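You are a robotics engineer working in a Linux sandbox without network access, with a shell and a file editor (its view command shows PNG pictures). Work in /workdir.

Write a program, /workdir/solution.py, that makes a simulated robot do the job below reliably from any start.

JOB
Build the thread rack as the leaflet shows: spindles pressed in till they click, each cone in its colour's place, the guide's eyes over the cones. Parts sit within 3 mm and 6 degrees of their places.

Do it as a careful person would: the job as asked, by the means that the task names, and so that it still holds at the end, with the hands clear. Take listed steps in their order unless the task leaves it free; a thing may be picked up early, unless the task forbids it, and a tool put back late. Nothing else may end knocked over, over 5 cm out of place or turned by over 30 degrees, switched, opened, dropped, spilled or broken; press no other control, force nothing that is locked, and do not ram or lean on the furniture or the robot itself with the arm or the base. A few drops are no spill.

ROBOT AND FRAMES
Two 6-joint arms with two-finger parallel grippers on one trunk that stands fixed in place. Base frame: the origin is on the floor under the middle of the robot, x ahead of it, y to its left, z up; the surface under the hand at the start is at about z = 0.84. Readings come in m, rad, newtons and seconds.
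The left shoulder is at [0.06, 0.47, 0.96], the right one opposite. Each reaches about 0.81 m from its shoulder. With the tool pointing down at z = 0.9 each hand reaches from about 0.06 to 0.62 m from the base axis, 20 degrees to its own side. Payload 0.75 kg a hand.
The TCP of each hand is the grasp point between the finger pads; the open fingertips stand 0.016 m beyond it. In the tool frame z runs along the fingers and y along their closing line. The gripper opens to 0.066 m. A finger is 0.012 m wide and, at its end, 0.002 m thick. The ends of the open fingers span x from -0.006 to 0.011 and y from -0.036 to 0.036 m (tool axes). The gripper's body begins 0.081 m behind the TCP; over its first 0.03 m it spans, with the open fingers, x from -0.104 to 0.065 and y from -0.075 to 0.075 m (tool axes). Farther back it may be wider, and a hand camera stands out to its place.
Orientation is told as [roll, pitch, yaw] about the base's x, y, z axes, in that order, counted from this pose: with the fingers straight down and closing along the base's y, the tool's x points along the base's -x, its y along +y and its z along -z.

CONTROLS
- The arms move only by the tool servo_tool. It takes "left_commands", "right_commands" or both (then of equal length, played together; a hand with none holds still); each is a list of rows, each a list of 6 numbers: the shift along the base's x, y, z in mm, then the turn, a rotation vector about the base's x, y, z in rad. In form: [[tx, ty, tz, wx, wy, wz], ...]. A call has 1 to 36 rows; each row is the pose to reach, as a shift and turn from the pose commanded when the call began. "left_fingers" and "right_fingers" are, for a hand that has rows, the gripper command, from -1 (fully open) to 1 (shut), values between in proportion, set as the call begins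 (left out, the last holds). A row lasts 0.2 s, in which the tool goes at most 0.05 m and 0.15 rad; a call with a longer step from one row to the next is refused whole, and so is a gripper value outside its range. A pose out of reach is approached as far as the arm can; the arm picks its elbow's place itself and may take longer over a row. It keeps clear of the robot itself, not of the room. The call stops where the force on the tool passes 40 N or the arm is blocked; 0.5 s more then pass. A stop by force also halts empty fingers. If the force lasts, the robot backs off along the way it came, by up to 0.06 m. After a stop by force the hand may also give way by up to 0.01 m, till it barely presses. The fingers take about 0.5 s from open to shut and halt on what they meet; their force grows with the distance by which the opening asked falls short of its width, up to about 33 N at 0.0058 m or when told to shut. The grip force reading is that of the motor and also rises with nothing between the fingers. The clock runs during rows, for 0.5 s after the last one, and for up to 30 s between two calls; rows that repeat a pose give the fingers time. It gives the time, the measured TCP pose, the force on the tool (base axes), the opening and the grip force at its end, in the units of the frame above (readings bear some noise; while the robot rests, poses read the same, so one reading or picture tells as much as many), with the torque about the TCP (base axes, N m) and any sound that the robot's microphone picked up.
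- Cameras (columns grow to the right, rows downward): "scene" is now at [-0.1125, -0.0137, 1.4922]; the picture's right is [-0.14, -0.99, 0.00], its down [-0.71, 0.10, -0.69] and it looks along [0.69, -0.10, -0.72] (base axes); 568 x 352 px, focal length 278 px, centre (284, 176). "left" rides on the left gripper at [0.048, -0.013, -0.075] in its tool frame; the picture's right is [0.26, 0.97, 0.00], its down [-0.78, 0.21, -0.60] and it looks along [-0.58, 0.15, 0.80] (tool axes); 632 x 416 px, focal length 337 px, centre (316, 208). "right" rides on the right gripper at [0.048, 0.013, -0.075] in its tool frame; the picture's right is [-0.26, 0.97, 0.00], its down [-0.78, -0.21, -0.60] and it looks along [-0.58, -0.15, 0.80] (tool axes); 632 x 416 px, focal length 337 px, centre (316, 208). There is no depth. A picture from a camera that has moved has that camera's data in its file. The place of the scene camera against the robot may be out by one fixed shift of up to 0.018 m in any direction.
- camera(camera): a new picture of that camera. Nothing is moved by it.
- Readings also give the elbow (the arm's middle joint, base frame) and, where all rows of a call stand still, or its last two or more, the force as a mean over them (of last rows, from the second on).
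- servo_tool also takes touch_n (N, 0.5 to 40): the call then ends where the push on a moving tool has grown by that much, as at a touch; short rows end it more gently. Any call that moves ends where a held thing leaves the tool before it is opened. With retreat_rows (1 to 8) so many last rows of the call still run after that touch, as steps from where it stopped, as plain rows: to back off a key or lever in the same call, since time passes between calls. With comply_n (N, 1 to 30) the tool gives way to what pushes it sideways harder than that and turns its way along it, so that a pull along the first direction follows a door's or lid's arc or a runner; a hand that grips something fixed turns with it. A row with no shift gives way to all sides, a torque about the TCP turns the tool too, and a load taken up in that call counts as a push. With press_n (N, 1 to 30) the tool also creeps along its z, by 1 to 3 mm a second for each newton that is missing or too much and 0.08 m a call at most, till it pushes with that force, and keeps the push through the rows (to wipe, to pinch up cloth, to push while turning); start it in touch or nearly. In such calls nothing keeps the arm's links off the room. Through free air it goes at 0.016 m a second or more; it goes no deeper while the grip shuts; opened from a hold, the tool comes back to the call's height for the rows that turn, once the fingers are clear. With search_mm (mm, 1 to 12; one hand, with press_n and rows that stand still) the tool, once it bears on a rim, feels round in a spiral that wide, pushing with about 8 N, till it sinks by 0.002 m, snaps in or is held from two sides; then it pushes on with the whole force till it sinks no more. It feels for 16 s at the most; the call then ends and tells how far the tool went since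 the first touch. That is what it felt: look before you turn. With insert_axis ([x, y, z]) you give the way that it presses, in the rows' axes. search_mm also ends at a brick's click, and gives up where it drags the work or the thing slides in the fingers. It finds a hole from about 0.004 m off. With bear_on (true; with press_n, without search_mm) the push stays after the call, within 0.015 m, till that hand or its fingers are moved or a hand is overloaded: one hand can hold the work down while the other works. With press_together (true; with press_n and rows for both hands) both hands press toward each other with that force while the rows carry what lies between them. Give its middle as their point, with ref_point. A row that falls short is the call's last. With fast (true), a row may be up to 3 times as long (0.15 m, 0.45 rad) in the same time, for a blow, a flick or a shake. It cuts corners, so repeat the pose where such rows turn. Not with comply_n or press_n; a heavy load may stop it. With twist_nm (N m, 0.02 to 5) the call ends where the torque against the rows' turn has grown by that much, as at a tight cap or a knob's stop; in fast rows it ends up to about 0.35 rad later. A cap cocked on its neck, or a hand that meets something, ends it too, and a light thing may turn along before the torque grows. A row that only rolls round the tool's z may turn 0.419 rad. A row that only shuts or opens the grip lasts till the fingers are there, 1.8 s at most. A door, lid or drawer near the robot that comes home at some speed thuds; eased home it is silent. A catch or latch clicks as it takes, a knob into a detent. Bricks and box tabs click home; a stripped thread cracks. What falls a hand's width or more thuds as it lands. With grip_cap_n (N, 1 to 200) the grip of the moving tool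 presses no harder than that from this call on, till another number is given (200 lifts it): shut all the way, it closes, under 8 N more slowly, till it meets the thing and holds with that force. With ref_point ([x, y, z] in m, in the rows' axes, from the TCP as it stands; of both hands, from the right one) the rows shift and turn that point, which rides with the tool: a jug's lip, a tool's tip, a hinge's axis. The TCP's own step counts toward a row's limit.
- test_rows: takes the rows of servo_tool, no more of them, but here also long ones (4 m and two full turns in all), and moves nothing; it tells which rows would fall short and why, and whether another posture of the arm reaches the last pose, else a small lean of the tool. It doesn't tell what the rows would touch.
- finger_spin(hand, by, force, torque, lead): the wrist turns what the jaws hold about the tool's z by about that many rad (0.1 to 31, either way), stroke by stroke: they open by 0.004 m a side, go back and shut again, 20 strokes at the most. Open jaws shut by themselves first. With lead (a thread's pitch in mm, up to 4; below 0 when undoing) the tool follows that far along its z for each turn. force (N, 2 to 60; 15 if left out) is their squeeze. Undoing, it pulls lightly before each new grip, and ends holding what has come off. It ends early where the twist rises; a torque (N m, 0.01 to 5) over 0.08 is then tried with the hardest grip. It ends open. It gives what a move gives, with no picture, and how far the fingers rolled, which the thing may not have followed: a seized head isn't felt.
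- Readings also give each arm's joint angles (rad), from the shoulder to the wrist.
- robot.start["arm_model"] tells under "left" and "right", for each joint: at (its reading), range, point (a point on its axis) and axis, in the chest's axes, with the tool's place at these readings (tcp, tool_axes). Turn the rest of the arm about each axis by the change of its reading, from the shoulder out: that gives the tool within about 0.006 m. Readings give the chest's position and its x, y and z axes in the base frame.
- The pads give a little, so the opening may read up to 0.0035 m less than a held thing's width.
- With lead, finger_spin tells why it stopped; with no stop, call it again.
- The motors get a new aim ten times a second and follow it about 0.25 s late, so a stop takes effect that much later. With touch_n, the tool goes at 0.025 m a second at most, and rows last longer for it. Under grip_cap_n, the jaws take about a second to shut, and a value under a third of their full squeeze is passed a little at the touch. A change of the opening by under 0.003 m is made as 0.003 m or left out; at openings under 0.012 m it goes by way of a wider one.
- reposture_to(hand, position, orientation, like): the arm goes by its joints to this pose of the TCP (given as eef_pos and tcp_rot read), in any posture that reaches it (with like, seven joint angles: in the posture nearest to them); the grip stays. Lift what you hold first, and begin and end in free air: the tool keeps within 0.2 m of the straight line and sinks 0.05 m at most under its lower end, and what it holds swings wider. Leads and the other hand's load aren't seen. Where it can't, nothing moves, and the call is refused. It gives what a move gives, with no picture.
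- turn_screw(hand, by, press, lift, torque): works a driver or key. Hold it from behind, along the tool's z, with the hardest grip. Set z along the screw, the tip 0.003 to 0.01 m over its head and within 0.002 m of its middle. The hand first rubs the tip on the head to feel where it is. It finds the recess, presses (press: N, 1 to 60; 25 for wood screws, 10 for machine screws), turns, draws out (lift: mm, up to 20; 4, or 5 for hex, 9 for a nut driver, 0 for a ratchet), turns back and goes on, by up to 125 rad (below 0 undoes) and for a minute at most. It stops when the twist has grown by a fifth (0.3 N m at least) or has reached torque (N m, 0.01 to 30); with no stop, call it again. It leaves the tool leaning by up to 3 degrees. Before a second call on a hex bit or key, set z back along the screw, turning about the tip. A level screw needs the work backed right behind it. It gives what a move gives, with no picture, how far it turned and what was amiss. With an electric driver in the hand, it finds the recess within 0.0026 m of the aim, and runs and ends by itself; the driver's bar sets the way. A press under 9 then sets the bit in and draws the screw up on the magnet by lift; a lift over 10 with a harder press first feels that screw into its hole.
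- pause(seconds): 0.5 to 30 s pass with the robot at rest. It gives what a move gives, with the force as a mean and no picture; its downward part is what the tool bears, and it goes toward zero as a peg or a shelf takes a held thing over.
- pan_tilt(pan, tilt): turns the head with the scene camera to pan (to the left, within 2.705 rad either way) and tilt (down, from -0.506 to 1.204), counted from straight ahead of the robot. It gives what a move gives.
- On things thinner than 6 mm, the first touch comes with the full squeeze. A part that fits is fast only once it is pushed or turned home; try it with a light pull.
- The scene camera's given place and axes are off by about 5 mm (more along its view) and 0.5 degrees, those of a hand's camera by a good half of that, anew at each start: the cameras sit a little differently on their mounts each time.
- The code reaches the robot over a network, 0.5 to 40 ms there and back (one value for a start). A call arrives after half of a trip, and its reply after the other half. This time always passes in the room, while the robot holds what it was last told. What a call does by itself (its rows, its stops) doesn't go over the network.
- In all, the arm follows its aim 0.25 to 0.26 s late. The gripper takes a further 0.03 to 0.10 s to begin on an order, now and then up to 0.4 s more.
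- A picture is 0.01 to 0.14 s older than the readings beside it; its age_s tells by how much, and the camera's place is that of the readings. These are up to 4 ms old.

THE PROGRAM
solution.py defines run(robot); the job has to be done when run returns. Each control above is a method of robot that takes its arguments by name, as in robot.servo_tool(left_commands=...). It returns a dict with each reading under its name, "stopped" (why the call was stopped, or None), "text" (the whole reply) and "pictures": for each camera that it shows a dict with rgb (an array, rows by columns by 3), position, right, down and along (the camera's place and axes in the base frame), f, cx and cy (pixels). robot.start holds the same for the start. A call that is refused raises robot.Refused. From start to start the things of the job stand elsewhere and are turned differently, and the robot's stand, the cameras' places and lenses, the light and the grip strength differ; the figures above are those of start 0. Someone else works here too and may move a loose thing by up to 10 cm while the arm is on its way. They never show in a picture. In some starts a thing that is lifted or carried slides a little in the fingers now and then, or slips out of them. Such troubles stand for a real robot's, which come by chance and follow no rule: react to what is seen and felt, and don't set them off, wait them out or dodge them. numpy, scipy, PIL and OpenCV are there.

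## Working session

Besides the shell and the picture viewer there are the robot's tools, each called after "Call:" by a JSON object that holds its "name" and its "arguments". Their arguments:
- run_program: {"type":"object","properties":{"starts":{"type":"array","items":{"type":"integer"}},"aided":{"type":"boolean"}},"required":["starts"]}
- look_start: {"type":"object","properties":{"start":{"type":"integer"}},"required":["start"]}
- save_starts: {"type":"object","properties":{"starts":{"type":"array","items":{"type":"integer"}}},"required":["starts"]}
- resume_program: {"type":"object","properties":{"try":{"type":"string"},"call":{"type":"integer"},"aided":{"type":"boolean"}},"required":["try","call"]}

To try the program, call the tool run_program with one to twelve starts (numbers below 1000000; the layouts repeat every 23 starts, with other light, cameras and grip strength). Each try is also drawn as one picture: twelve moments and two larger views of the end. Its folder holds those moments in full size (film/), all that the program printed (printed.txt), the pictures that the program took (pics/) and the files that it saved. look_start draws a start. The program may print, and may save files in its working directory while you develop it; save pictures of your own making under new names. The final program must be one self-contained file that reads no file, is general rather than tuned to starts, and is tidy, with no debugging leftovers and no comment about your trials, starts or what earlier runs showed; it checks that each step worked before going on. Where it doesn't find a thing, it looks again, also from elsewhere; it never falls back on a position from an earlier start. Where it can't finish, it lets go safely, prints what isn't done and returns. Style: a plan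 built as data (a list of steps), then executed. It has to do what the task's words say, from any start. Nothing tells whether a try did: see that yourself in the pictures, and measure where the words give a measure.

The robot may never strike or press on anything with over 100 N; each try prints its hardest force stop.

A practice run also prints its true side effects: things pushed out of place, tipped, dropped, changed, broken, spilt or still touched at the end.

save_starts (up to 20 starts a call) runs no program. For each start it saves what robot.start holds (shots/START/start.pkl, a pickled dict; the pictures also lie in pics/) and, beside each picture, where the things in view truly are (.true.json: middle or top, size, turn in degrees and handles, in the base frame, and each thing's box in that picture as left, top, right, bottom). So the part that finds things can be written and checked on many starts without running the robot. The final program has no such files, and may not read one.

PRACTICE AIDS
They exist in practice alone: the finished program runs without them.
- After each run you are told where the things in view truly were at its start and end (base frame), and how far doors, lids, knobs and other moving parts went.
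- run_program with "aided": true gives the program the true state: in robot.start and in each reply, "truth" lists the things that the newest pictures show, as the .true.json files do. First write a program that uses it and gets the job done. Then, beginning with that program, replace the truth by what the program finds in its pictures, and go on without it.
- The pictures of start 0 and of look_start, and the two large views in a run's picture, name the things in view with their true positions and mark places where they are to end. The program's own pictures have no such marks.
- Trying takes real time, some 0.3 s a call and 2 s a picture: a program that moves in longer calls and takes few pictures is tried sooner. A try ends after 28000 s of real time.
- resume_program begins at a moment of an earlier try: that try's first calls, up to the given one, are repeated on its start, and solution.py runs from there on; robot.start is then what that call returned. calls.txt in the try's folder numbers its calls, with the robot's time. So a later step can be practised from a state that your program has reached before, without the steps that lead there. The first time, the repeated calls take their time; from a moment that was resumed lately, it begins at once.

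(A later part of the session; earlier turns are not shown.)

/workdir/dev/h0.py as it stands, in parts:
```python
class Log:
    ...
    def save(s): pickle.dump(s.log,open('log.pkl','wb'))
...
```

```bash
cd /workdir && cat src/k_handler.py src/l_job.py
```

```text
# ---------------------------------------------------------------------------
# Picking things up and putting them in place
# ---------------------------------------------------------------------------
GRIPPED_DOUBT = doubts((2, 0.5, 2), (1.5, 3, 1.5))
CREEP_DOUBT = doubts((0.4, 0.1, 0.4), (0.2, 0.6, 0.2))
KNOCKED_DOUBT = doubts((1, 0.2, 1), (0.6, 2, 0.6))
NUDGED_DOUBT = doubts((1.5, 1.5, 0.2), (0.3, 0.3, 1))
SEATED_DOUBT = doubts((0.7, 0.7, 4), (1, 1, 1))
CLICKED_DOUBT = doubts(0.2, 0.3)
LEANING_DOUBT = doubts(0.4, 1.2)
FEELING_ROUND = [np.zeros(3)] + [rot(Z, 2.4 * i)[:, X] * 0.55 * math.sqrt(i) for i in range(1, 10)]


class Handler(Planner):
    """Carries out the planner's ways, and checks each move by sight and feel."""

    def line_up(self, arm, tool, opening):
        """Takes a hand well behind a grip, if there is room, so that it comes in along its fingers."""
        q, width = arm.angles_for([backed(tool, 2 * STANDOFF), backed(tool, STANDOFF)]), max(arm.width, opening)
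        room = clearance(arm, q[0], width, self.obstacles() + arm.partner.solids())[0]
        if room > 15 * MM and joint_room(q[0]) > 0.05 and np.abs(q[0] - q[1]).max() < 0.5:
            path = self.route(arm, q[0], width)
            if path is not None:
                arm.follow(path, opening)

    def grasp(self, thing, leg):
        """Closes the fingers on a thing, after two looks at it. Tells whether it was still where it had been."""
        arm, grip, planned, middle = leg.arm, leg.hold.grip, thing.pose, thing.middle
        hold, opening = inverse(planned) @ leg.source.best(leg.index)[1], grip.opening * MM
        ends = arm.reachable([backed(planned @ hold, STANDOFF), planned @ hold])
        self.failures[arm].append(ends[1])
        self.make_way(arm, ends, opening)
        if thing.parent is None and thing.shape.height > STANDOFF:
            self.line_up(arm, planned @ hold, opening)
        self.travel(arm, ends[0], opening)
        arm.way_out = backed(planned @ hold, STANDOFF)
        if thing.parent is None:
            thing.loosen(NUDGED_DOUBT, pose(middle))
        for distance in (18 * MM, None):
            self.look(arm, thing)
            swung = norm(gap(planned, thing.pose)[3:]) > 15 * DEG
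            if not thing.known or norm(thing.middle - middle) > 12 * MM or swung:
                self.failures[arm].pop()
                self.back_out(arm)
                return False
            if distance:
                arm.slide(backed(thing.pose @ hold, distance))
        goal = lifted(thing.pose @ hold, -grip.dip * MM)
        if not arm.glide(goal, 6 * MM):
            raise Trouble(f"the fingers did not get round the {thing.name}")
        arm.settle(goal, np.array([2, 2, 1.3]) * MM)
        arm.grip = grip
        arm.set_fingers(0)
        if not -6 < arm.width / MM - grip.width < 3:
            thing.missing = thing.parent not in self.arms
            raise Trouble(f"the fingers did not close on the {thing.name}")
        miss = gap(np.eye(4), inverse(arm.pose) @ thing.pose @ hold) * [1, 0, 1, 0, 1, 0]
        thing.put(arm.pose @ small_move(miss) @ inverse(hold), GRIPPED_DOUBT, arm, arm.pose)
        arm.held, thing.mounted, thing.lost_at = thing, False, None
        self.failures[arm].pop()
        return True

    def pick(self, thing, leg):
        """Grips a thing and takes it up."""
        arm, host, stood = leg.arm, thing.parent, thing.pose
        if self.grasp(thing, leg):
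            gripped = arm.tool(arm.planned)
            arm.way_out = lifted(gripped, leg.source.rise)
            if not arm.glide(lifted(arm.way_out, -HOVER), 10 * MM):
                arm.glide(gripped, 5 * MM)
                self.let_go(arm, stood, SEATED_DOUBT, host)
                thing.may_move = host is not self.base
                raise Trouble(f"the {thing.name} is fast")
            self.back_out(arm)
            self.check(arm)

    def back_out(self, arm):
        """Returns from close work to free air."""
        goal, arm.way_out = arm.way_out, None
        if goal is not None:
            arm.slide(goal)

    def let_go(self, arm, where, deviations, parent=None, about=None):
        """Opens the fingers on a thing that stays at this pose, and draws them away."""
        thing, arm.held = arm.held, None
        thing.put(where, deviations, parent, about)
        self.open_and_leave(arm)

    def open_and_leave(self, arm):
        arm.way_out = backed(arm.tool(arm.planned), STANDOFF)
        arm.set_fingers(arm.grip.opening * MM)
        self.back_out(arm)

    def watch(self, arm, points, poses):
        """Brings the other hand's camera to where it sees these points while the arm works at these poses.
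        Returns that hand, or None, which leaves the watching to the head."""
        observer = arm.partner
        busy = [solid for q in arm.angles_for(poses) for solid in arm.solids(q, WIDEST)]
        q = self.vantage(observer, points, (0.17, 0.21, 0.26, 0.32, 0.4), 62 * DEG, self.obstacles() + busy)
        path = None if q is None else self.route(observer, q, WIDEST)
        if path is None:
            return None
        observer.follow(path, WIDEST)
        return observer

    def check(self, arm, *observers):
        """Looks at the thing in a hand, with that hand's camera and then with those of the observers."""
        thing, views = arm.held, []
        if not arm.gripping:
            raise Trouble(f"the {thing.name} has slipped out of the fingers")
        thing.loosen(CREEP_DOUBT, arm.pose)
        for eye in (arm, *observers):
            gripped, view = inverse(arm.pose) @ thing.pose, self.look(eye)
            if eye:
                self.refit_held(view, arm, gripped, views)
                views.append(view)

    def carrying(self, arm, where):
        """The tool's pose that brings the thing in the hand to this pose."""
        return where @ inverse(arm.held.pose) @ arm.pose

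    def carry(self, arm, where, *later):
        """Takes the thing in a hand to a pose, with the other arm clear of it and of the later poses of the tool."""
        self.make_way(arm, arm.angles_for([self.carrying(arm, where), *later]), WIDEST)
        self.travel(arm, arm.reachable(self.carrying(arm, where)))

    def set_down(self, arm, where):
        self.carry(arm, lifted(where, HOVER), self.carrying(arm, where))
        self.check(arm)
        arm.way_out = self.carrying(arm, lifted(where, HOVER))
        arm.glide(self.carrying(arm, lifted(where, -1 * MM)), 5 * MM)
        middle = arm.held.middle
        self.let_go(arm, *self.resting(arm.held.shape, where[:3, :3], middle), about=pose(middle))
        self.look(arm)

    def hand_over(self, giver, where, seat):
        """Holds a thing out at this pose, where the other hand takes it."""
        thing = giver.held
        self.carry(giver, where)
        self.check(giver)
        leg = self.takeover(thing, giver, giver.q, thing.pose, self.targets(thing, seat))
        if leg.cost == np.inf:
            self.failures[giver].append(giver.q)
            raise Trouble(f"the {thing.name} cannot be handed over")
        if self.grasp(thing, leg):
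            giver.held = leg.arm.way_out = None
            self.open_and_leave(giver)
            self.check(leg.arm)

    def fetch(self, things, seat):
        """Gets one of these things into a hand that can mount it, first of all one that sits badly in the seat.
        Returns the arm, and the seat turned to suit it."""
        for _ in range(10):
            chosen = [thing for thing in things if thing.parent in (*self.arms, seat.host)] or things
            for needed in ([seat.host], chosen):
                if not any(thing.known for thing in needed):
                    self.search(needed)
                if not any(thing.known for thing in needed):
                    raise Lost(f"the {needed[0].name} is nowhere to be seen")
            legs = self.plan_legs([thing for thing in chosen if thing.known], seat)
            leg, thing = legs[0], legs[0].source.thing
            if cost_of(legs) == np.inf:
                self.clear_the_way(thing, seat)
            elif thing.parent not in self.arms:
                self.pick(thing, leg)
            elif len(legs) == 1:
                return leg.arm, dataclasses.replace(seat, offset=inverse(seat.host.pose) @ leg.end)
            elif leg.target.rise:
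                self.set_down(leg.arm, leg.end)
            else:
                self.hand_over(leg.arm, leg.end, seat)
        raise Trouble(f"the {things[0].name} could not be fetched")

    def clear_the_way(self, thing, seat):
        """Moves a loose part aside that keeps the hands from a thing."""
        loose = [other for other in self.located if other.kind.grips and not other.mounted and other is not thing]
        for other in sorted(loose, key=lambda other: norm(other.middle - thing.middle) - other.shape.height)[:3]:
            if thing.parent not in self.arms and cost_of(self.plan_legs([thing], seat, other)) < np.inf:
                return self.put_aside(other, thing.middle)
        if thing.parent not in self.arms:
            thing.seen_close = False
            self.make_sure_of(thing)
        raise Trouble(f"no hand can take the {thing.name} to its place")

    def put_aside(self, thing, shunned=None, drop=0.0):
        """Sets a thing down in a free spot, from where it can be taken again, or lets go this far above one."""
        for _ in range(3):
            sources, legs = self.sources(thing), []
            for spot in self.free_spots(thing, shunned):
                legs.append(self.leg_to(thing, sources, lifted(spot, drop), HOVER, (False, True)))
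                if sum(leg.cost < np.inf for leg in legs) == 4:
                    break
            if not legs or cheapest(legs).cost == np.inf:
                break
            leg = cheapest(legs)
            if leg.arm.held is thing:
                return self.set_down(leg.arm, leg.end)
            self.pick(thing, leg)
        raise Trouble(f"the {thing.name} cannot be put aside")

    def enter(self, arm, seat):
        """Lines the thing in a hand up over its seat and lets it in a little way. Returns the watching arm."""
        def tool(height, aside=0):
            return self.carrying(arm, moved(seat.pose, UP * (seat.depth + height) + aside))

        def confirm():
            change = gap(poses[0], tool(HOVER))
            if not seat.host.known or norm(change[:3]) > 15 * MM or norm(change[3:]) > 9 * DEG:
                raise Trouble(f"the {thing.name} or its place has moved")

        thing, poses = arm.held, [tool(HOVER), tool(-seat.depth), backed(tool(-seat.depth), STANDOFF)]
        self.carry(arm, lifted(seat.pose, seat.depth + HOVER), *poses)
        self.failures[arm].append(arm.q)
        mouth, entry = lifted(seat.pose, seat.depth)[:3, 3], min(14 * MM, 0.55 * seat.depth)
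        observer = self.watch(arm, mouth + np.outer([2, 10, 20, 35], UP) * MM, poses)
        self.check(arm, observer)
        arm.heard = ""
        for aside in np.array(FEELING_ROUND) * seat.play:
            confirm()
            arm.way_out = tool(HOVER)
            arm.glide(tool(8 * MM, aside), 4.5 * MM)
            self.check(arm, observer)
            confirm()
            arm.glide(tool(2.5 * MM, aside), 2.5 * MM)
            arm.settle(tool(2.5 * MM, aside), np.array([0.7 * seat.play, 0.7 * seat.play, 5 * MM]))
            went_down = arm.glide(tool(-entry, aside), 2.7 * MM)
            if arm.clicked:
                return observer
            if went_down:
                thing.loosen(KNOCKED_DOUBT, arm.pose)
                self.check(arm, observer)
                foot = apply(inverse(seat.pose), thing.pose[:3, 3])
                if foot[Z] < seat.depth - 0.5 * entry and norm(foot[:2]) < 2 * seat.play + 1.5 * MM:
                    return observer
            arm.glide(tool(HOVER), 6 * MM)
            thing.loosen(KNOCKED_DOUBT, arm.pose)
            self.check(arm, observer)
        raise Trouble(f"the {thing.name} does not go in")

    def press(self, arm, seat):
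        """Pushes the thing in a hand down, harder and harder, till it snaps in or slides in the fingers."""
        tool = self.carrying(arm, seat.pose)
        for force in seat.forces:
            if arm.clicked or arm.pose[Z, 3] < tool[Z, 3] - 4 * MM:
                break
            arm.push(tool, seat.pose[:3, 3], force)
        if seat.forces:
            arm.push(tool, seat.pose[:3, 3], 4)

    def mount(self, things, seat):
        """Fetches one of these things and puts it in its seat. Returns the thing."""
        arm, turned_seat = self.fetch(things, seat)
        thing, observer = arm.held, self.enter(arm, turned_seat)
        if not arm.clicked:
            arm.glide(self.carrying(arm, lifted(turned_seat.pose, 1 * MM)), 7 * MM)
        self.press(arm, turned_seat)
        self.leave_in_seat(arm, seat, observer)
        return thing

    def leave_in_seat(self, arm, seat, observer):
        """Lets go of a thing that is down in its seat, and makes sure that it stays there."""
        thing, host = arm.held, seat.host
        if seat.tips:
            toward_its_weight = -0.7 * MM * seat.pose[:3, X]
            arm.settle(moved(arm.pose, seat.off_plumb(thing) + toward_its_weight), np.array([0.6, 0.6, 5]) * MM)
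            host.put(host.parent.pose @ host.offset, LEANING_DOUBT, host.parent)
        for covered in self.things:
            covered.may_move &= not (covered.mounted and (covered.parent is host or covered is host))
        thing.depth, thing.mounted, thing.may_move = seat.depth, True, not (seat.clicks and arm.clicked)
        self.let_go(arm, seat.pose, SEATED_DOUBT if thing.may_move else CLICKED_DOUBT, host)
        self.base.loosen(NUDGED_DOUBT / 2)
        views = [self.look(observer), self.look(arm)]
        thing.mounted, thing.missing = False, thing.may_move and not any(view.sees(thing) for view in views)
        if not self.is_seated(thing, seat):
            raise Trouble(f"the {thing.name} has not gone home")

    def straighten(self, thing, seat):
        """Grips a thing in its seat again, as long as the host under it leans."""
        for _ in range(3):
            if norm(seat.off_plumb(thing)) < 2 * MM:
                return
            leg = self.leg_to(thing, self.sources(thing), thing.pose, 0)
            if leg.cost < np.inf and self.grasp(thing, leg):
                leg.arm.way_out = lifted(leg.arm.pose, leg.source.rise)
                self.check(leg.arm)
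                self.leave_in_seat(leg.arm, seat, None)
        if norm(seat.off_plumb(thing)) > 3 * MM:
            raise Trouble(f"the {seat.host.name} leans")

    @staticmethod
    def is_seated(thing, seat):
        if thing.missing or thing.offset is None or isinstance(thing.parent, Arm) or (seat.clicks and thing.may_move):
            return False
        return norm(thing.pose[:3, 3] - seat.pose[:3, 3]) < 3 * MM and lean(inverse(seat.pose) @ thing.pose) < 5 * DEG

    def recover(self, seats):
        """Gets the hands into free air after a mishap, and notes what they have lost."""
        for arm in self.arms:
            if arm.held and not arm.gripping:
                self.note_fall(arm, seats)
            with contextlib.suppress(*self.mishaps):
                if arm.way_out is not None and not arm.held and arm.grip and arm.width < (arm.grip.opening - 3) * MM:
                    arm.set_fingers(arm.grip.opening * MM)
                self.back_out(arm)
            with contextlib.suppress(*self.mishaps):
                arm.reset_aim()

    def note_fall(self, arm, seats):
        """Takes a thing that has left a hand to be straight below, perhaps in one of these seats, till it is seen."""
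        thing, arm.held = arm.held, None
        seat = min(seats, key=lambda seat: norm((thing.pose[:3, 3] - seat.pose[:3, 3])[:2]))
        if norm((thing.pose[:3, 3] - seat.pose[:3, 3])[:2]) < 6 * MM:
            thing.put(seat.pose, SEATED_DOUBT, seat.host)
            thing.depth = seat.depth
        else:
            thing.put(*self.resting(thing.shape, rot(Z, heading(thing.pose[:3, X])), thing.middle))
        thing.missing, thing.lost_at = True, thing.middle
        self.robot.pause(seconds=2)
# ---------------------------------------------------------------------------
# The job
# ---------------------------------------------------------------------------
HEAD_TURNS = [(-0.1, 0.9), (-0.1, 0.8), (0.1, 1.0), (-0.3, 0.9), (0.3, 0.85)]
TRIES = 8
SEARCHES = 3
SURVEY_SPOTS = [((0, 250), 0.2), ((-50, 420), 0.1), ((30, 60), 0.5)]


@dataclasses.dataclass(frozen=True)
class Step:
    part: str
    place: str


KIT = ([("base", BASE_KIND, 1)] + [(colour + " cone", kind, 1) for colour, kind in CONE_KINDS.items()]
       + [("pad", PAD_KIND, 3), ("holder", HOLDER_KIND, 3), ("spindle", SPINDLE_KIND, 3),
          ("guide", GUIDE_KIND, 1), ("mast", MAST_KIND, 1)])
PLAN = ([Step("spindle", place) for place in ("right", "middle", "left")]
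        + [Step("pad", place) for place in ("right", "middle", "left")]
        + [Step("holder", place) for place in ("left", "middle", "right")]
        + [Step("red cone", "left"), Step("yellow cone", "middle"), Step("blue cone", "right"),
           Step("mast", "socket"), Step("guide", "socket")])


def at(x, y, z=0):
    return pose(np.array([x, y, z]) * MM)


class Job(Handler):
    """The kit, and how far the plan has got."""

    def __init__(self, robot):
        super().__init__(robot)
        for name, kind, count in KIT:
            for _ in range(count):
                self.add(name, kind)
        (self.base,), (self.mast,), self.done = self.named("base"), self.named("mast"), {}
        self.stands = {rod: Seat(self.add("stand", Kind(shape)), pose(), shape.height, 1 * MM)
                       for rod, shape in zip(self.named("spindle") + [self.mast], 3 * [STAND] + [MAST_BLOCK])}

    def named(self, name):
        return [thing for thing in self.things if thing.name == name]

    def map_table(self, view):
        """Locates the stands on the board, with the parts in them, and then all the loose parts."""
        for (rod, stand), place in zip(self.stands.items(), STAND_PLACES + [MAST_BLOCK_PLACE]):
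            stand.host.put(self.board.pose @ at(*place), doubts(0.1, 0.1), self.board)
            rod.put(stand.pose, doubts(0.2, 0.5), stand.host)
            rod.depth = stand.depth
        self.study(view, self.located, [self.board])
        self.furniture[1:] = [(TABLE_TOP, self.board.pose), (LEAFLET, self.board.pose)]
        self.balance(view)
        self.seek(view)

    def survey(self):
        """Finds all parts with the head, and then looks at them with both hands, which also calibrates these."""
        for arm in self.arms:
            arm.reset_aim()
            arm.follow(joint_path(arm, [arm.q, arm.q + [0, -0.25, 0, 0, 0, 0]]))
            self.park(arm)
        for pan, tilt in HEAD_TURNS:
            self.turn_head(pan, tilt)
            view = self.snapshot(None)
            if self.find_board(view):
                break
        else:
            raise Trouble("the kit's board is not in sight")
        self.map_table(view)
        for arm in self.arms:
            for (x, y), steepness in SURVEY_SPOTS:
                self.inspect(arm, apply(self.board.pose, np.array([x, y * arm.side, 20]) * MM), steepness)
        for thing in self.things:
            if thing.kind.stances:
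                self.make_sure_of(thing)

    def seat(self, step):
        """Where the part of a step belongs."""
        if step.part == "spindle":
            return Seat(self.base, at(*HOLE_PLACES[step.place], 3), 15 * MM, 1 * MM, tuple(range(8, 37, 3)), True)
        if step.part == "mast":
            return Seat(self.base, at(*SOCKET_PLACE, 18), 26 * MM, 1.2 * MM, (6, 10))
        if step.part == "guide":
            return Seat(self.mast, at(0, 0, 180.5), 19.5 * MM, 1.5 * MM, (6,), tips=True)
        height = 15 if step.part == "pad" else 24
        return Seat(self.done[Step("spindle", step.place)], at(0, 0, height), (90 - height) * MM,
                    (3 if "cone" in step.part else 1.5) * MM)

    def next_step(self):
        """The first step that is not done, or whose part has left its seat since; None at the end of the plan."""
        self.board.loosen(NUDGED_DOUBT / 4)
        view = self.look()
        for step, thing in list(self.done.items()):
            if thing.may_move and view.misses(thing, 0.5, 15):
                print(f"{step.part}, {step.place}: no longer seen in its place")
                thing.mounted, thing.missing, thing.lost_at = False, True, thing.middle
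                del self.done[step]
        return next((step for step in PLAN if step not in self.done), None)

    def carry_out(self, step):
        """Mounts one part, trying anew after a mishap."""
        seat = self.seat(step)
        things = [thing for thing in self.named(step.part) if not thing.mounted]
        self.failures, searches_left = {arm: [] for arm in self.arms}, SEARCHES
        for tries_left in range(TRIES)[::-1]:
            try:
                for thing in things:
                    if not thing.known:
                        self.make_sure_of(thing)
                home = [thing for thing in things if self.is_seated(thing, seat)]
                thing = home[0] if home else self.mount(things, seat)
                if seat.tips:
                    self.straighten(thing, seat)
                self.done[step], thing.mounted = thing, True
                return
            except self.mishaps as trouble:
                print(f"{step.part}, {step.place}: {trouble}")
                self.recover([seat, *self.stands.values()])
                searches_left -= isinstance(trouble, Lost)
                if not tries_left or not searches_left:
                    raise
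                self.look()

    def finish(self):
        """Sets down what the hands still hold, as low as the fingers allow, and takes them away from the work."""
        for arm, drop in itertools.product(self.arms, np.array([0, 5, 10, 15]) * MM):
            try:
                if arm.held:
                    self.put_aside(arm.held, drop=drop)
            except self.mishaps:
                self.recover(self.stands.values())
        for arm in self.arms * 2:
            with contextlib.suppress(*self.mishaps):
                self.park(arm)


def run(robot):
    job = Job(robot)
    try:
        job.survey()
        for step in itertools.islice(iter(job.next_step, None), len(PLAN) + TRIES):
            job.carry_out(step)
    except job.mishaps as trouble:
        print(f"Giving up: {trouble}")
    job.finish()
    undone = [f"{step.part} ({step.place})" for step in PLAN if step not in job.done]
    print("Not done: " + ", ".join(undone) if undone else "The thread rack is built.")
```

```bash
cd /workdir && head -5 runs/053_start163/calls.txt; wc -l runs/053_start163/calls.txt; awk '{printf "%s %s %s | ", $1,$2,$4} NR%8==0{print ""}' runs/053_start163/calls.txt | tail -28; ls runs/053_start163/pics | head -20; ls runs/053_start163/film; cat runs/053_start163/pics/855_left.json; ls; ls runs | tail -20
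```

```text
1 0.8 s reposture_to
2 2.7 s servo_tool
3 7.3 s servo_tool
4 8.1 s reposture_to
5 9.8 s servo_tool
855 runs/053_start163/calls.txt
633 1631.0 servo_tool | 634 1631.8 servo_tool | 635 1632.5 servo_tool | 636 1633.2 servo_tool | 637 1633.2 camera | 638 1634.9 camera | 639 1638.6 servo_tool | 640 1639.3 servo_tool | 
641 1640.0 servo_tool | 642 1640.8 servo_tool | 643 1641.5 servo_tool | 644 1642.3 servo_tool | 645 1643.1 servo_tool | 646 1643.9 servo_tool | 647 1645.4 servo_tool | 648 1647.4 servo_tool | 
649 1647.4 camera | 650 1648.9 camera | 651 1649.9 camera | 652 1660.3 servo_tool | 653 1661.5 servo_tool | 654 1661.5 camera | 655 1663.7 servo_tool | 656 1663.7 camera | 
657 1664.9 servo_tool | 658 1665.7 servo_tool | 659 1666.4 servo_tool | 660 1667.1 servo_tool | 661 1667.9 servo_tool | 662 1668.6 servo_tool | 663 1669.3 servo_tool | 664 1671.1 servo_tool | 
665 1671.8 servo_tool | 666 1672.5 servo_tool | 667 1673.3 servo_tool | 668 1674.4 servo_tool | 669 1674.4 camera | 670 1679.5 servo_tool | 671 1682.8 servo_tool | 672 1686.5 servo_tool | 
673 1689.7 servo_tool | 674 1689.7 camera | 675 1693.8 servo_tool | 676 1693.8 camera | 677 1696.8 servo_tool | 678 1696.8 camera | 679 1699.2 servo_tool | 680 1700.0 servo_tool | 
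681 1700.7 servo_tool | 682 1701.4 servo_tool | 683 1702.2 servo_tool | 684 1702.9 servo_tool | 685 1703.6 servo_tool | 686 1705.2 servo_tool | 687 1706.9 servo_tool | 688 1708.9 servo_tool | 
689 1708.9 camera | 690 1717.4 servo_tool | 691 1720.5 servo_tool | 692 1726.3 servo_tool | 693 1729.8 servo_tool | 694 1733.4 servo_tool | 695 1737.9 servo_tool | 696 1743.8 servo_tool | 
697 1745.6 servo_tool | 698 1745.6 camera | 699 1746.2 camera | 700 1747.6 servo_tool | 701 1748.3 servo_tool | 702 1749.0 servo_tool | 703 1749.1 camera | 704 1749.7 camera | 
705 1752.6 servo_tool | 706 1753.3 servo_tool | 707 1754.1 servo_tool | 708 1754.8 servo_tool | 709 1755.5 servo_tool | 710 1756.3 servo_tool | 711 1757.0 servo_tool | 712 1757.8 servo_tool | 
713 1758.5 servo_tool | 714 1759.2 servo_tool | 715 1759.2 camera | 716 1759.8 camera | 717 1762.3 servo_tool | 718 1763.1 servo_tool | 719 1764.0 servo_tool | 720 1764.9 servo_tool | 
721 1765.9 servo_tool | 722 1767.4 servo_tool | 723 1769.3 servo_tool | 724 1769.4 camera | 725 1770.1 camera | 726 1770.7 camera | 727 1775.9 servo_tool | 728 1778.8 servo_tool | 
729 1781.4 servo_tool | 730 1781.4 camera | 731 1783.5 servo_tool | 732 1783.5 camera | 733 1785.6 servo_tool | 734 1786.4 servo_tool | 735 1787.1 servo_tool | 736 1787.8 servo_tool | 
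737 1789.4 servo_tool | 738 1790.2 servo_tool | 739 1790.9 servo_tool | 740 1792.1 servo_tool | 741 1792.1 camera | 742 1800.8 servo_tool | 743 1805.3 servo_tool | 744 1808.2 servo_tool | 
745 1808.2 camera | 746 1811.2 camera | 747 1814.8 servo_tool | 748 1815.8 servo_tool | 749 1815.8 camera | 750 1819.1 camera | 751 1823.6 reposture_to | 752 1824.5 servo_tool | 
753 1825.3 reposture_to | 754 1825.3 camera | 755 1832.6 servo_tool | 756 1834.7 servo_tool | 757 1841.2 servo_tool | 758 1841.2 camera | 759 1844.1 servo_tool | 760 1844.8 servo_tool | 
761 1845.5 servo_tool | 762 1846.3 servo_tool | 763 1848.6 servo_tool | 764 1850.6 servo_tool | 765 1850.6 camera | 766 1855.1 servo_tool | 767 1859.2 servo_tool | 768 1859.2 camera | 
769 1862.3 servo_tool | 770 1862.3 camera | 771 1864.1 servo_tool | 772 1864.8 servo_tool | 773 1865.6 servo_tool | 774 1866.3 servo_tool | 775 1867.0 servo_tool | 776 1867.8 servo_tool | 
777 1868.5 servo_tool | 778 1870.0 servo_tool | 779 1870.8 servo_tool | 780 1871.5 servo_tool | 781 1872.6 servo_tool | 782 1872.6 camera | 783 1881.4 servo_tool | 784 1886.3 servo_tool | 
785 1888.6 servo_tool | 786 1888.6 camera | 787 1890.0 camera | 788 1893.7 servo_tool | 789 1894.4 servo_tool | 790 1895.2 servo_tool | 791 1895.9 servo_tool | 792 1895.9 camera | 
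793 1897.4 camera | 794 1902.3 servo_tool | 795 1903.0 servo_tool | 796 1903.8 servo_tool | 797 1904.6 servo_tool | 798 1905.3 servo_tool | 799 1906.1 servo_tool | 800 1906.8 servo_tool | 
801 1907.5 servo_tool | 802 1908.2 servo_tool | 803 1909.0 servo_tool | 804 1909.0 camera | 805 1910.4 camera | 806 1914.1 servo_tool | 807 1914.8 servo_tool | 808 1915.7 servo_tool | 
809 1916.7 servo_tool | 810 1917.4 servo_tool | 811 1918.2 servo_tool | 812 1919.7 servo_tool | 813 1921.6 servo_tool | 814 1921.6 camera | 815 1923.9 camera | 816 1925.1 reposture_to | 
817 1925.9 reposture_to | 818 1925.9 camera | 819 1937.1 servo_tool | 820 1939.2 servo_tool | 821 1944.3 servo_tool | 822 1944.3 camera | 823 1956.4 servo_tool | 824 1958.5 servo_tool | 
825 1958.5 camera | 826 1975.9 servo_tool | 827 1976.0 camera | 828 1979.7 reposture_to | 829 1980.5 reposture_to | 830 1980.5 camera | 831 1985.2 servo_tool | 832 1985.2 camera | 
833 1987.3 reposture_to | 834 1988.0 reposture_to | 835 1988.1 camera | 836 1991.2 servo_tool | 837 1991.2 camera | 838 1993.6 reposture_to | 839 1994.3 reposture_to | 840 1994.3 camera | 
841 1997.4 servo_tool | 842 1997.4 camera | 843 2000.4 reposture_to | 844 2001.1 reposture_to | 845 2001.1 camera | 846 2004.5 servo_tool | 847 2004.6 camera | 848 2006.9 reposture_to | 
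849 2007.7 reposture_to | 850 2007.7 camera | 851 2010.8 servo_tool | 852 2010.9 camera | 853 2013.2 reposture_to | 854 2014.0 reposture_to | 855 2018.1 servo_tool | 000_left.json
000_left.png
000_right.json
000_right.png
000_scene.json
000_scene.png
010_scene.json
010_scene.png
013_left.json
013_left.png
016_left.json
016_left.png
018_left.json
018_left.png
021_right.json
021_right.png
023_right.json
023_right.png
026_right.json
026_right.png
00_0s.png
01_60s.png
02_161s.png
03_270s.png
04_565s.png
05_857s.png
06_1143s.png
07_1365s.png
08_1738s.png
09_1926s.png
10_2001s.png
11_2018s.png
{"position": [0.3485, -0.0189, 1.1371], "right": [-0.3498, -0.8949, 0.2771], "down": [-0.4257, -0.1117, -0.898], "along": [0.8345, -0.4321, -0.3419], "f": 337.4, "cx": 316.0, "cy": 208.0, "age_s": 0.025}bak
build.py
dev
lk.py
mont.py
ov.py
pics
runs
shots
solution.py
src
start0
v
zoom.py
046_start152
046_start153
047_start150
048_start150
049_start147
050_start147
051_start147
052_start150
053_start154
053_start155
053_start156
053_start157
053_start158
053_start159
053_start160
053_start161
053_start162
053_start163
053_start164
053_start165
```

```bash
cd /workdir && python3 - <<'E'
from PIL import Image, ImageDraw
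names=[('837_left',(200,60,460,230)),('843_left',(200,60,460,230)),('855_left',(200,80,460,250)),('865_left',(200,80,460,250))]
m=Image.new('RGB',(1820,1190))
for i,(n,b) in enumerate(names):
    im=Image.open(f'runs/053_start163/pics/{n}.png').convert('RGB').crop(b).resize((910,595),Image.BICUBIC).point(lambda v:int(255*(v/255)**0.6))
    ImageDraw.Draw(im).text((5,5),n,fill=(255,0,0))
    m.paste(im,((i%2)*910,(i//2)*595))
m.save('/tmp/m163b.png')
E
cat src/h_lookout.py
```

```text
# ---------------------------------------------------------------------------
# Looking round the cell, and finding things in it
# ---------------------------------------------------------------------------
FOUND_RATINGS = (0.65, 0.45)
SEARCH_AREA = np.array([[0.2, -0.85], [0.8, 0.65]])
SWEEP = [(x, y) for y in (0, 200, -200, 420, -420) for x in (-80, 130)]
GRID = 2 * MM
MAT_SPOTS = np.array(list(itertools.product(range(-135, 136, 18), range(-345, 346, 23), [0]))) * MM
RESTING_DOUBT = doubts((8, 8, 0.3), (0.3, 0.3, 10))
TIPPED_DOUBT = doubts((8, 8, 4), (12, 12, 10))
PERCHED_DOUBT = doubts(9, 12)
PERCHES = (8 * MM, 18 * MM)
SLID_DOUBT = doubts((3, 0.5, 3), (2, 4, 2))


class Lookout(Cell):
    """Keeps the belief up to what the three cameras show."""

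    def __init__(self, robot):
        super().__init__(robot)
        self.head = Body(self.belief, "scene")
        self.fingers = [finger for arm in self.arms for finger in arm.fingers.values()]
        self.disproved, self.casts = [], {}

    def blockers(self, view, *without):
        """All that may hide things in a view, as (shape, pose, margin)."""
        limbs = [(*solid, 8 * MM) for arm in self.arms if arm is not view.arm for solid in arm.solids()[:-2]]
        return limbs + [(b.shape, b.pose, b.rim) for b in self.located + self.fingers if b not in without]

    def balance(self, view):
        """Takes the colour cast out of a picture, going by the mat."""
        points = apply(self.board.pose, MAT_SPOTS)
        points = points[view.unhidden(points, self.blockers(view, self.board))]
        columns, rows = view.project(points).round().astype(int).T
        if len(rows) >= 30:
            self.casts[view.camera] = np.median(view.tints[rows, columns], 0) - MAT_TINT
        view.tints -= self.casts.get(view.camera, 0)

    def snapshot(self, arm):
        camera = arm.camera if arm else self.head
        picture = self.robot.camera(camera=camera.name)["pictures"][camera.name]
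        if camera.offset is None:
            axes = Rotation.from_matrix(np.c_[picture["right"], picture["down"], picture["along"]]).as_matrix()
            camera.put(pose(picture["position"], axes), doubts(10, 0.5))
        return View(picture, camera, arm)

    def study(self, view, bodies, fresh=()):
        """Fits bodies to a picture; view.sights tells how well each was seen."""
        view.sights.update(Observation(view, bodies, self.blockers(view, *bodies)).refine(fresh))

    def look(self, arm=None, wanted=None):
        """Takes a picture with a hand's camera or, with no arm, the head's, and brings the belief up to it.
        Shiny rods often show badly, so only a wanted one can be missed."""
        view = self.snapshot(arm)
        self.study(view, self.placed + (self.fingers if arm else []))
        self.balance(view)
        loose = [thing for thing in self.placed if thing.kind.loose and not thing.mounted
                 and thing.parent not in self.arms and (thing is wanted or thing.missing or not thing.kind.rod)]
        doubted = [thing for thing in loose if thing.known and view.misses(thing, 0.6) and view.sees(thing)]
        for thing in loose:
            self.review(view, thing)
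        self.disproved += [(thing.kind, thing.middle) for thing in loose if arm and view.misses(thing)]
        self.seek(view)
        for thing in doubted:
            thing.missing = False
        for thing in self.located if arm else ():
            thing.seen_close |= view.sees(thing, 0.6)
            if thing.parent is None and thing.right_way_round < math.inf and view.sees(thing):
                self.compare_ends(view, thing)
        return view

    def review(self, view, thing):
        """Notes whether a thing is missing from its place, or back in it."""
        needed = 0.45 if thing.kind.rod else 0.6
        if not thing.missing:
            thing.missing = view.misses(thing, needed)
        elif view.sees(thing, needed) and not self.is_phantom(view, thing.kind, thing.middle):
            thing.missing = False
        elif view.arm and thing.parent and view.shows(view.project(thing.middle)):
            self.seek_above(view, thing)
        if thing.missing and thing.lost_at is None:
            thing.lost_at = thing.middle

    def compare_ends(self, view, thing):
        """Takes a lying rod to be the other way round once the pictures, most of all the close ones, speak for it."""
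        other_way = thing.kind.end_for_end(thing.pose)
        this, other = (self.try_guess(view, thing, where, PERCHED_DOUBT / 4)[0] for where in (thing.pose, other_way))
        thing.right_way_round += (this - other) / norm(thing.middle - view.camera.pose[:3, 3]) ** 2
        if thing.right_way_round < 0:
            thing.right_way_round *= -1
            thing.put(other_way, PERCHED_DOUBT / 3, about=pose(thing.middle))
            self.study(view, [thing], [thing])

    def vantage(self, arm, points, distances, steepness, obstacles):
        """Joint angles from which a hand's camera sees most of these points, at about this angle from above."""
        target, mount = points.mean(0), inverse(arm.pose) @ arm.camera.pose
        outward = heading(target - arm.shoulder)
        tools = []
        for distance, aside, tilt in itertools.product(distances, range(-75, 76, 15), range(5, 111, 10)):
            axes = grip_axes(outward + aside * DEG, tilt * DEG)
            tools.append(pose(target - axes @ apply(mount, unit([0, -0.22, 1]) * distance), axes))
        tools = np.array(tools)
        q = arm.angles_for(tools)
        tools, q = tools[joint_room(q) > 0.05], q[joint_room(q) > 0.05]
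        eyes = tools @ mount
        sight = target - eyes[:, :3, 3]
        cost = (np.abs(np.arccos(-unit(sight)[:, Z]) - steepness) + 4 * np.abs(norm(sight) - distances[0])
                + 0.08 * norm(q - arm.q))
        best = []
        for batch in np.array_split(np.argsort(cost), 4):
            if len(best) < 20 and len(batch):
                room = clearance(arm, q[batch], WIDEST, obstacles)
                cost[batch] += 100 * np.maximum(TRAVEL_ROOM - 2 * MM - room, 0)
                best = sorted([*best, *batch[room > 12 * MM]], key=cost.__getitem__)[:30]
        for i in best:
            local = apply(inverse(eyes[i]), points)
            hidden = (np.abs(local[:, :2]) > local[:, 2:] * [0.88, 0.56]).any(1)
            for shape, where in obstacles + arm.solids(q[i], WIDEST)[-2:]:
                back = inverse(where)
                hidden |= shape.hides(apply(back, points), apply(back, eyes[i, :3, 3]), 0)
            cost[i] += 3 * hidden.mean()
        return q[min(best, key=cost.__getitem__)] if best else None

    def inspect(self, arm, spot, steepness, wanted=None):
        """Looks at a spot with a hand's camera. Returns the view, or None if the hand cannot get there."""
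        q = self.vantage(arm, np.atleast_2d(spot), (0.3, 0.24, 0.36), steepness, self.obstacles())
        if q is None:
            return None
        self.make_way(arm, q, WIDEST)
        path = self.route(arm, q, WIDEST)
        if path is None:
            return None
        arm.follow(path, WIDEST)
        return self.look(arm, wanted)

    def find_board(self, view):
        """Locates the board by its mat."""
        xs, ys = (np.arange(*ends, 4 * MM) for ends in SEARCH_AREA.T)
        ground = np.dstack([*np.meshgrid(xs, ys, indexing="ij"), np.full((len(xs), len(ys)), BOARD_TOP)])
        for tint in MAT_IN_ANY_LIGHT:
            mat = cv2.remap(view.likeness(tint), view.project(ground).astype(np.float32), None, cv2.INTER_LINEAR) > 0.2
            labels, count = ndimage.label(ndimage.binary_opening(ndimage.binary_closing(mat, None, 2), None, 2))
            for label in range(1, count + 1):
                centre, sides, angle = cv2.minAreaRect((ground[labels == label, :2] / MM).astype(np.float32))
                if norm(np.sort(sides) * MM - 2 * BOARD_HALF) < 0.06:
                    yaw = wrap(angle * DEG + (sides[0] > sides[1]) * math.pi / 2, math.pi)
                    where = pose([*np.array(centre) * MM, BOARD_TOP], rot(Z, yaw))
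                    self.board.put(where, doubts((50, 50, 0.2), (0.05, 0.05, 3)))
                    return True
        return False

    def resting(self, shape, rotation, spot):
        """How a shape rests with its middle over a spot, perhaps tipped over an edge, and the doubts of that pose."""
        points, height, deviations = (shape.skin - shape.middle) @ rotation.T, TABLE, RESTING_DOUBT
        for floor in self.located:
            if floor.kind.floor and floor.shape is not shape:
                far_corner, back = floor.shape.solids[0].corners.max(0), inverse(floor.pose)
                top = floor.pose[Z, 3] + far_corner[Z]
                low = np.vstack([np.zeros(3), points[points[:, Z] <= points[:, Z].min() + abs(top - height)]])
                outside = (np.abs(apply(back, low + [*spot[:2], top])) - far_corner)[:, :2].max(1)
                if outside[0] < 0:
                    height = top
                elif outside.min() < -2 * MM:
                    outward = -unit(low[outside < 0].mean(0) * [1, 1, 0])
                    span = (low @ outward).max() - (low[outside < 0] @ outward).max()
                    tip = turn(np.cross(UP, outward) * math.atan2(top - height, span))
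                    rotation, points = tip @ rotation, points @ tip.T
                if outside[0] > -8 * MM and outside.min() < 6 * MM:
                    deviations = TIPPED_DOUBT
        return pose([*spot[:2], height - points[:, Z].min()] - rotation @ shape.middle, rotation), deviations

    def uncovered(self, view, points):
        """Which points of a grid a view shows, if the floors are taken to hide nothing."""
        return view.unhidden(points, self.blockers(view, *[thing for thing in self.things if thing.kind.floor]))

    def floor_numbers(self, view, points):
        """Numbers the points by the bare floor that a view shows behind each, well inside its edges; else 0."""
        numbers = np.zeros(len(points), int)
        blockers = self.blockers(view) + [(t.shape, t.pose, 0) for t in self.placed if t.missing and not t.kind.rod]
        floors = [(BARE_TABLE, self.board.pose)] + [(t.shape, t.pose) for t in self.located if t.kind.floor]
        for number, (shape, where) in enumerate(floors, 1):
            slab = shape.solids[0].corners
            behind = view.point_at(view.project(points), where[Z, 3] + slab[:, Z].max() + 2.5 * MM)
            local = apply(inverse(where), behind)
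            inside = (np.minimum(local - slab.min(0), slab.max(0) - local)[:, :2] > 5 * MM).all(1)
            inside[inside] = view.unhidden(behind[inside], blockers)
            numbers[inside] = number
        return numbers * (unit(view.camera.pose[:3, 3] - points)[:, Z] > 0.5)

    def seeds(self, view, kind):
        """(pixel, stances, worth) where a thing of this kind may be: its colour is there, or a rod stands out."""
        def over_the_grid(measure):
            coarse = points[::2, ::2]
            values = measure(view, coarse.reshape(-1, 3)).reshape(coarse.shape[:2])
            return values.repeat(2, 0).repeat(2, 1)[:len(ys), :len(xs)]

        xs, ys = (np.arange(*ends, GRID) for ends in kind.area.T)
        height, size = kind.anchor[Z] if kind.stances else kind.girth / 2, kind.girth / GRID
        points = apply(self.board.pose, np.dstack([*np.meshgrid(xs, ys), np.full((len(ys), len(xs)), height)]))
        pixels = view.project(points).astype(np.float32)
        if kind.stances:
            shown = over_the_grid(self.uncovered)
            likeness = cv2.remap(view.likeness(kind.tint), pixels, None, cv2.INTER_LINEAR) * shown
            blobs = cv2.GaussianBlur(likeness, (0, 0), size / 4) - 0.6 * cv2.GaussianBlur(likeness, (0, 0), size)
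            return [(pixels[spot], kind.stances, 1.0) for spot in peaks(blobs, 0.08, size, 9)]
        floors = over_the_grid(self.floor_numbers)
        marked = standing_out(cv2.remap(view.tints, pixels, None, cv2.INTER_LINEAR), floors, size)
        scores, headings = rod_scores(marked, kind.shape.height / GRID, size)
        headings = (headings + heading(self.board.pose[:3, X])) / DEG
        return [(pixels[spot], turned(90, [headings[spot]]), min(1, scores[spot] / 0.55))
                for spot in peaks(scores, 0.3, 0.4 * kind.shape.height / GRID, 4)]

    def guesses(self, view, kind):
        """(rating, pose, doubts, worth of the seed) for a thing of this kind at each seed, the best first."""
        shape, found = kind.shape, []
        own_fingers = [(*solid, 1 * MM) for solid in view.arm.solids()[-2:]] if view.arm else []

        def placed(pixel, rotation):
            height = BOARD_TOP + kind.anchor[Z] * abs(rotation[Z, Z])
            for _ in range(3):
                middle = view.point_at(pixel, height) + rotation @ (shape.middle - kind.anchor)
                where, deviations = self.resting(shape, rotation, middle)
                height = apply(where, kind.anchor)[Z]
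            return where, deviations

        def slid(pixel, rotation, repeats):
            before, _ = placed(pixel, rotation)
            pixels, normals, depth, _ = view.lay_out(view.trace(shape, before, own_fingers), before)
            if len(pixels) < 12:
                return 0.0, before, RESTING_DOUBT
            reach = int(0.7 * view.focal * min(shape.size, 2 * kind.girth) / depth.mean()) + 2
            score, shift = view.slide(pixels, normals, reach)[0]
            where, deviations = placed(pixel + shift, rotation)
            if repeats and norm(gap(before, where)[3:]) > 4 * DEG:
                return slid(pixel + shift, rotation, repeats - 1)
            return score * kind.plausibility(view, where), where, deviations

        for seed, stances, worth in self.seeds(view, kind):
            rated = sorted((slid(seed, rotation, 1) for rotation in stances), key=lambda guess: -guess[0])
            found += [(score * worth, where, deviations, worth) for score, where, deviations in rated[:3] if score > 0]
        return sorted(found, key=lambda guess: -guess[0])

    def try_guess(self, view, thing, where, deviations, holder=None, reaches=NEAR_REACHES):
        """Fits a thing from a guessed pose and rates the fit; the belief is left as it was."""
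        kept = self.belief.value.copy(), self.belief.cov.copy(), dict(vars(thing))
        blockers = self.blockers(view, thing)
        self.belief.cov[:] = 0
        thing.put(where, deviations, holder, holder.pose if holder else pose(apply(where, thing.shape.middle)))
        support, count = Observation(view, [thing], blockers).refine([thing], reaches)[thing]
        where = thing.pose
        self.belief.value, self.belief.cov, thing.__dict__ = kept
        return support * min(1, count / 25), where

    def is_phantom(self, view, kind, middle):
        """Whether the head sees a thing where a hand's camera has found none."""
        return not view.arm and any(kind is other and norm(middle - spot) < 20 * MM for other, spot in self.disproved)

    def credibility(self, view, kind, where):
        """What a fit's rating is worth: by its colour, by how much of it shows, and by whether it can be there."""
        shape, middle = kind.shape, apply(where, kind.shape.middle)
        body = apply(where, np.vstack([shape.skin, kind.anchor]))
        if min(other.shape.distance(apply(inverse(other.pose), body)).min() for other in self.located) < -4.5 * MM:
            return 0.0
        taken = any(other.kind is kind and norm(other.middle - middle) < 0.7 * kind.girth for other in self.located)
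        if taken or body[:, Z].min() < TABLE - 4 * MM or self.is_phantom(view, kind, middle):
            return 0.0
        shown, whole = (len(view.trace(shape, where, blockers).points) for blockers in (self.blockers(view), []))
        return kind.plausibility(view, where) * min(1.0, 0.45 + 0.7 * shown / max(whole, 1))

    def improve(self, view, thing, support, where):
        """Tries poses near a middling fit, since the thing may be perched on something."""
        middle = pose(thing.shape.middle)
        for _ in range(8):
            if 0.35 < support < 0.8:
                guess = where @ middle @ small_move(self.dice.normal(0, PERCHED_DOUBT / 2)) @ inverse(middle)
                tried = self.try_guess(view, thing, guess, PERCHED_DOUBT, reaches=WIDE_REACHES)
                support, where = max((support, where), tried, key=lambda fit: fit[0])
        return support, where

    def candidates(self, view, lost):
        """(rating, pose, doubts) of fits for lost things of one kind, the best first. They are likelier near
        where they were lost. A hand's camera also tries them perched on something."""
        def nearness(where):
            middle = apply(where, thing.shape.middle)
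            distances = [0 if t.lost_at is None else norm((middle - t.lost_at)[:2]) for t in lost]
            return np.interp(min(distances), [0.12, 0.25], [1, 0.8 if thing.kind.tint else 0.6])

        def rated(support, where, deviations, worth):
            rating = support * worth * nearness(where) * self.credibility(view, thing.kind, where)
            return rating, where, deviations, support, worth

        found, thing = [], lost[0]
        may_perch = view.arm and thing.kind.grips
        guesses = sorted(self.guesses(view, thing.kind), key=lambda guess: -guess[0] * nearness(guess[1]))
        for _, guess, deviations, worth in guesses[:2 * len(lost) + 3]:
            support, where = self.try_guess(view, thing, guess, deviations)
            found.append(rated(support, where, deviations, worth))
            sight = view.camera.pose[:3, 3] - apply(guess, thing.shape.middle)
            for height in PERCHES if may_perch and support < 0.75 else ():
                perched = moved(guess, sight * height / sight[Z])
                support, where = self.try_guess(view, thing, perched, PERCHED_DOUBT, reaches=WIDE_REACHES)
                found.append(rated(support - 0.1, where, PERCHED_DOUBT, worth))
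        for rating, where, _, support, worth in sorted(found, key=lambda fit: -fit[0])[:2] if may_perch else ():
            if rating > 0.3:
                support, where = self.improve(view, thing, support, where)
                found.append(rated(support - 0.1, where, PERCHED_DOUBT, worth))
        return [fit[:3] for fit in sorted(found, key=lambda fit: -fit[0])]

    def seek(self, view):
        """Seeks all lost things in a picture, first the plain ones, which may hide part of the others."""
        kinds = dict.fromkeys(thing.kind for thing in self.things if thing.kind.loose)
        for needed, kind in itertools.product(FOUND_RATINGS, kinds):
            lost = [thing for thing in self.things if thing.kind is kind and not thing.known and not thing.mounted]
            for rating, where, deviations in self.candidates(view, lost) if lost else ():
                if not lost or rating < needed or not self.credibility(view, kind, where):
                    continue
                middle = apply(where, kind.shape.middle)
                thing = min(lost, key=lambda t: 0.2 if t.offset is None else norm(t.middle - middle))
                if not view.sees(thing) or rating > view.sights[thing][0] * kind.plausibility(view, thing.pose) + 0.08:
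                    lost.remove(thing)
                    self.note_find(view, thing, where, deviations)

    def note_find(self, view, thing, where, deviations):
        """Takes a thing to be at a new pose. A rod that lies much as it did is the same way round as it was."""
        if thing.kind.rod:
            along = where[:3, Z] @ thing.pose[:3, Z]
            where = thing.kind.end_for_end(where) if along < 0 else where
            thing.right_way_round = thing.right_way_round if abs(along) > 0.7 else 0.0
        thing.put(where, deviations * [4, 4, 1, 1, 1, 1], about=pose(apply(where, thing.shape.middle)))
        thing.seen_close = False
        self.study(view, [thing], [thing])

    def seek_above(self, view, thing):
        """Finds a thing that is not in its seat because it is stuck above it, or askew."""
        tried = [self.try_guess(view, thing, lifted(thing.pose, height), PERCHED_DOUBT, reaches=WIDE_REACHES)
                 for height in np.arange(0, thing.depth + 10 * MM, 5 * MM)]
        best = sorted(tried, key=lambda fit: -fit[0])[:3]
        support, where = max((self.improve(view, thing, *fit) for fit in best), key=lambda fit: fit[0])
        if support > 0.7 and norm((apply(where, thing.shape.middle) - thing.middle)[:2]) < 20 * MM:
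            thing.depth = max(0.0, thing.depth - where[Z, 3] + thing.pose[Z, 3])
            thing.put(where, PERCHED_DOUBT / 2, thing.parent, pose(apply(where, thing.shape.middle)))
            self.study(view, [thing], [thing])

    def swung_poses(self, view, arm, start):
        """(score, pose) for the thing in a hand, swung about the line on which the fingers close."""
        thing, blockers, plane = arm.held, self.blockers(view, arm.held), arm.pose[:3, [X, Z]]
        for angle in range(-30, 31, 3):
            where = arm.pose @ pose(rotation=rot(Y, angle * DEG)) @ inverse(arm.pose) @ start
            pixels, normals, _, rates = view.lay_out(view.trace(thing.shape, where, blockers), where)
            if len(pixels) >= 12:
                slopes = rates[..., :3].mean(0) @ plane
                for score, shift in view.slide(pixels, normals, 45, 1)[:2]:
                    slid = plane @ np.linalg.solve(slopes.T @ slopes + 600 ** 2 * np.eye(2), slopes.T @ shift)
                    yield score - 4 * norm(slid), moved(where, slid)

    def sunk_poses(self, view, arm, start):
        """(score, pose) for the thing in a hand, slid along its own axis."""
        thing, blockers = arm.held, self.blockers(view, arm.held)
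        poses, scores = [start @ pose(UP * height) for height in np.arange(-45, 30, 1.0) * MM], []
        for where in poses:
            pixels, normals, _, _ = view.lay_out(view.trace(thing.shape, where, blockers), where)
            offsets, clear = view.nearest_edges(pixels, normals, 3) if len(pixels) else (0, 0)
            scores.append(np.sum(clear * np.exp(-0.5 * (offsets / 2.5) ** 2) - 0.4))
        return [(scores[i], poses[i]) for i in np.flatnonzero(scores == ndimage.maximum_filter1d(scores, 5))]

    def refit_held(self, view, arm, gripped, earlier):
        """Finds a thing anew that may have slid or swung in the fingers from this pose in the tool's axes.
        A good fit in one of the earlier views, taken with the hand at the same place, speaks for a pose too."""
        def evidence(where):
            trace = view.trace(thing.shape, where, self.blockers(view, thing))
            borne_out = max([0.6] + [self.try_guess(other, thing, where, SLID_DOUBT / 2, arm)[0] for other in earlier])
            return (view.support(trace, where) - 0.4) * min(len(trace.points), 150) + 100 * borne_out

        thing = arm.held
        for poses, needed in ((self.sunk_poses, 0.65), (self.swung_poses, 0.65), (self.sunk_poses, 0.9)):
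            if view.misses(thing, needed):
                start = arm.pose @ gripped if needed < 0.9 else thing.pose
                guesses = sorted(poses(view, arm, start), key=lambda guess: -guess[0])[:4]
                tried = [self.try_guess(view, thing, where, SLID_DOUBT, arm, WIDE_REACHES) for _, where in guesses]
                support, where = max(tried, key=lambda fit: evidence(fit[1]), default=(0, None))
                if support > max(0.45, view.sights[thing][0] + 0.03) and evidence(where) > evidence(thing.pose) + 6:
                    thing.put(where, SLID_DOUBT, arm, arm.pose)
                    self.study(view, [thing], [thing])

    def turn_head(self, pan, tilt):
        self.robot.pan_tilt(pan=pan, tilt=tilt)
        self.head.offset = None

    def inspect_in_turn(self, sights, enough, wanted=None):
        """Looks at one (spot, steepness) after another with the nearest hand that gets there, till it is enough."""
        for spot, steepness in sights:
            for arm in sorted(self.arms, key=lambda arm: norm(spot - arm.shoulder)):
                if enough():
                    return
                if not arm.held and self.inspect(arm, spot, steepness, wanted):
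                    break

    def search(self, things):
        """Looks for lost things from one place after another, till one of them is found."""
        for arm in self.arms:
            self.park(arm)
        self.look()
        sights = list(itertools.product([t.lost_at for t in things if t.lost_at is not None], (0.2, 0.6)))
        sights += [(apply(self.board.pose, np.array([x, y, 20]) * MM), 0.3) for x, y in SWEEP]
        self.inspect_in_turn(sights, lambda: any(thing.known for thing in things))

    def make_sure_of(self, thing):
        """Finds a thing, and has a hand's camera bear out what only the head has seen."""
        for _ in range(2):
            if not thing.known:
                self.search([thing])
            if thing.known:
                self.inspect_in_turn([(thing.middle, 0.2), (thing.middle, 0.6)],
                                     lambda: thing.seen_close or not thing.known, thing)
            if thing.known or thing.offset is None:
                return
```

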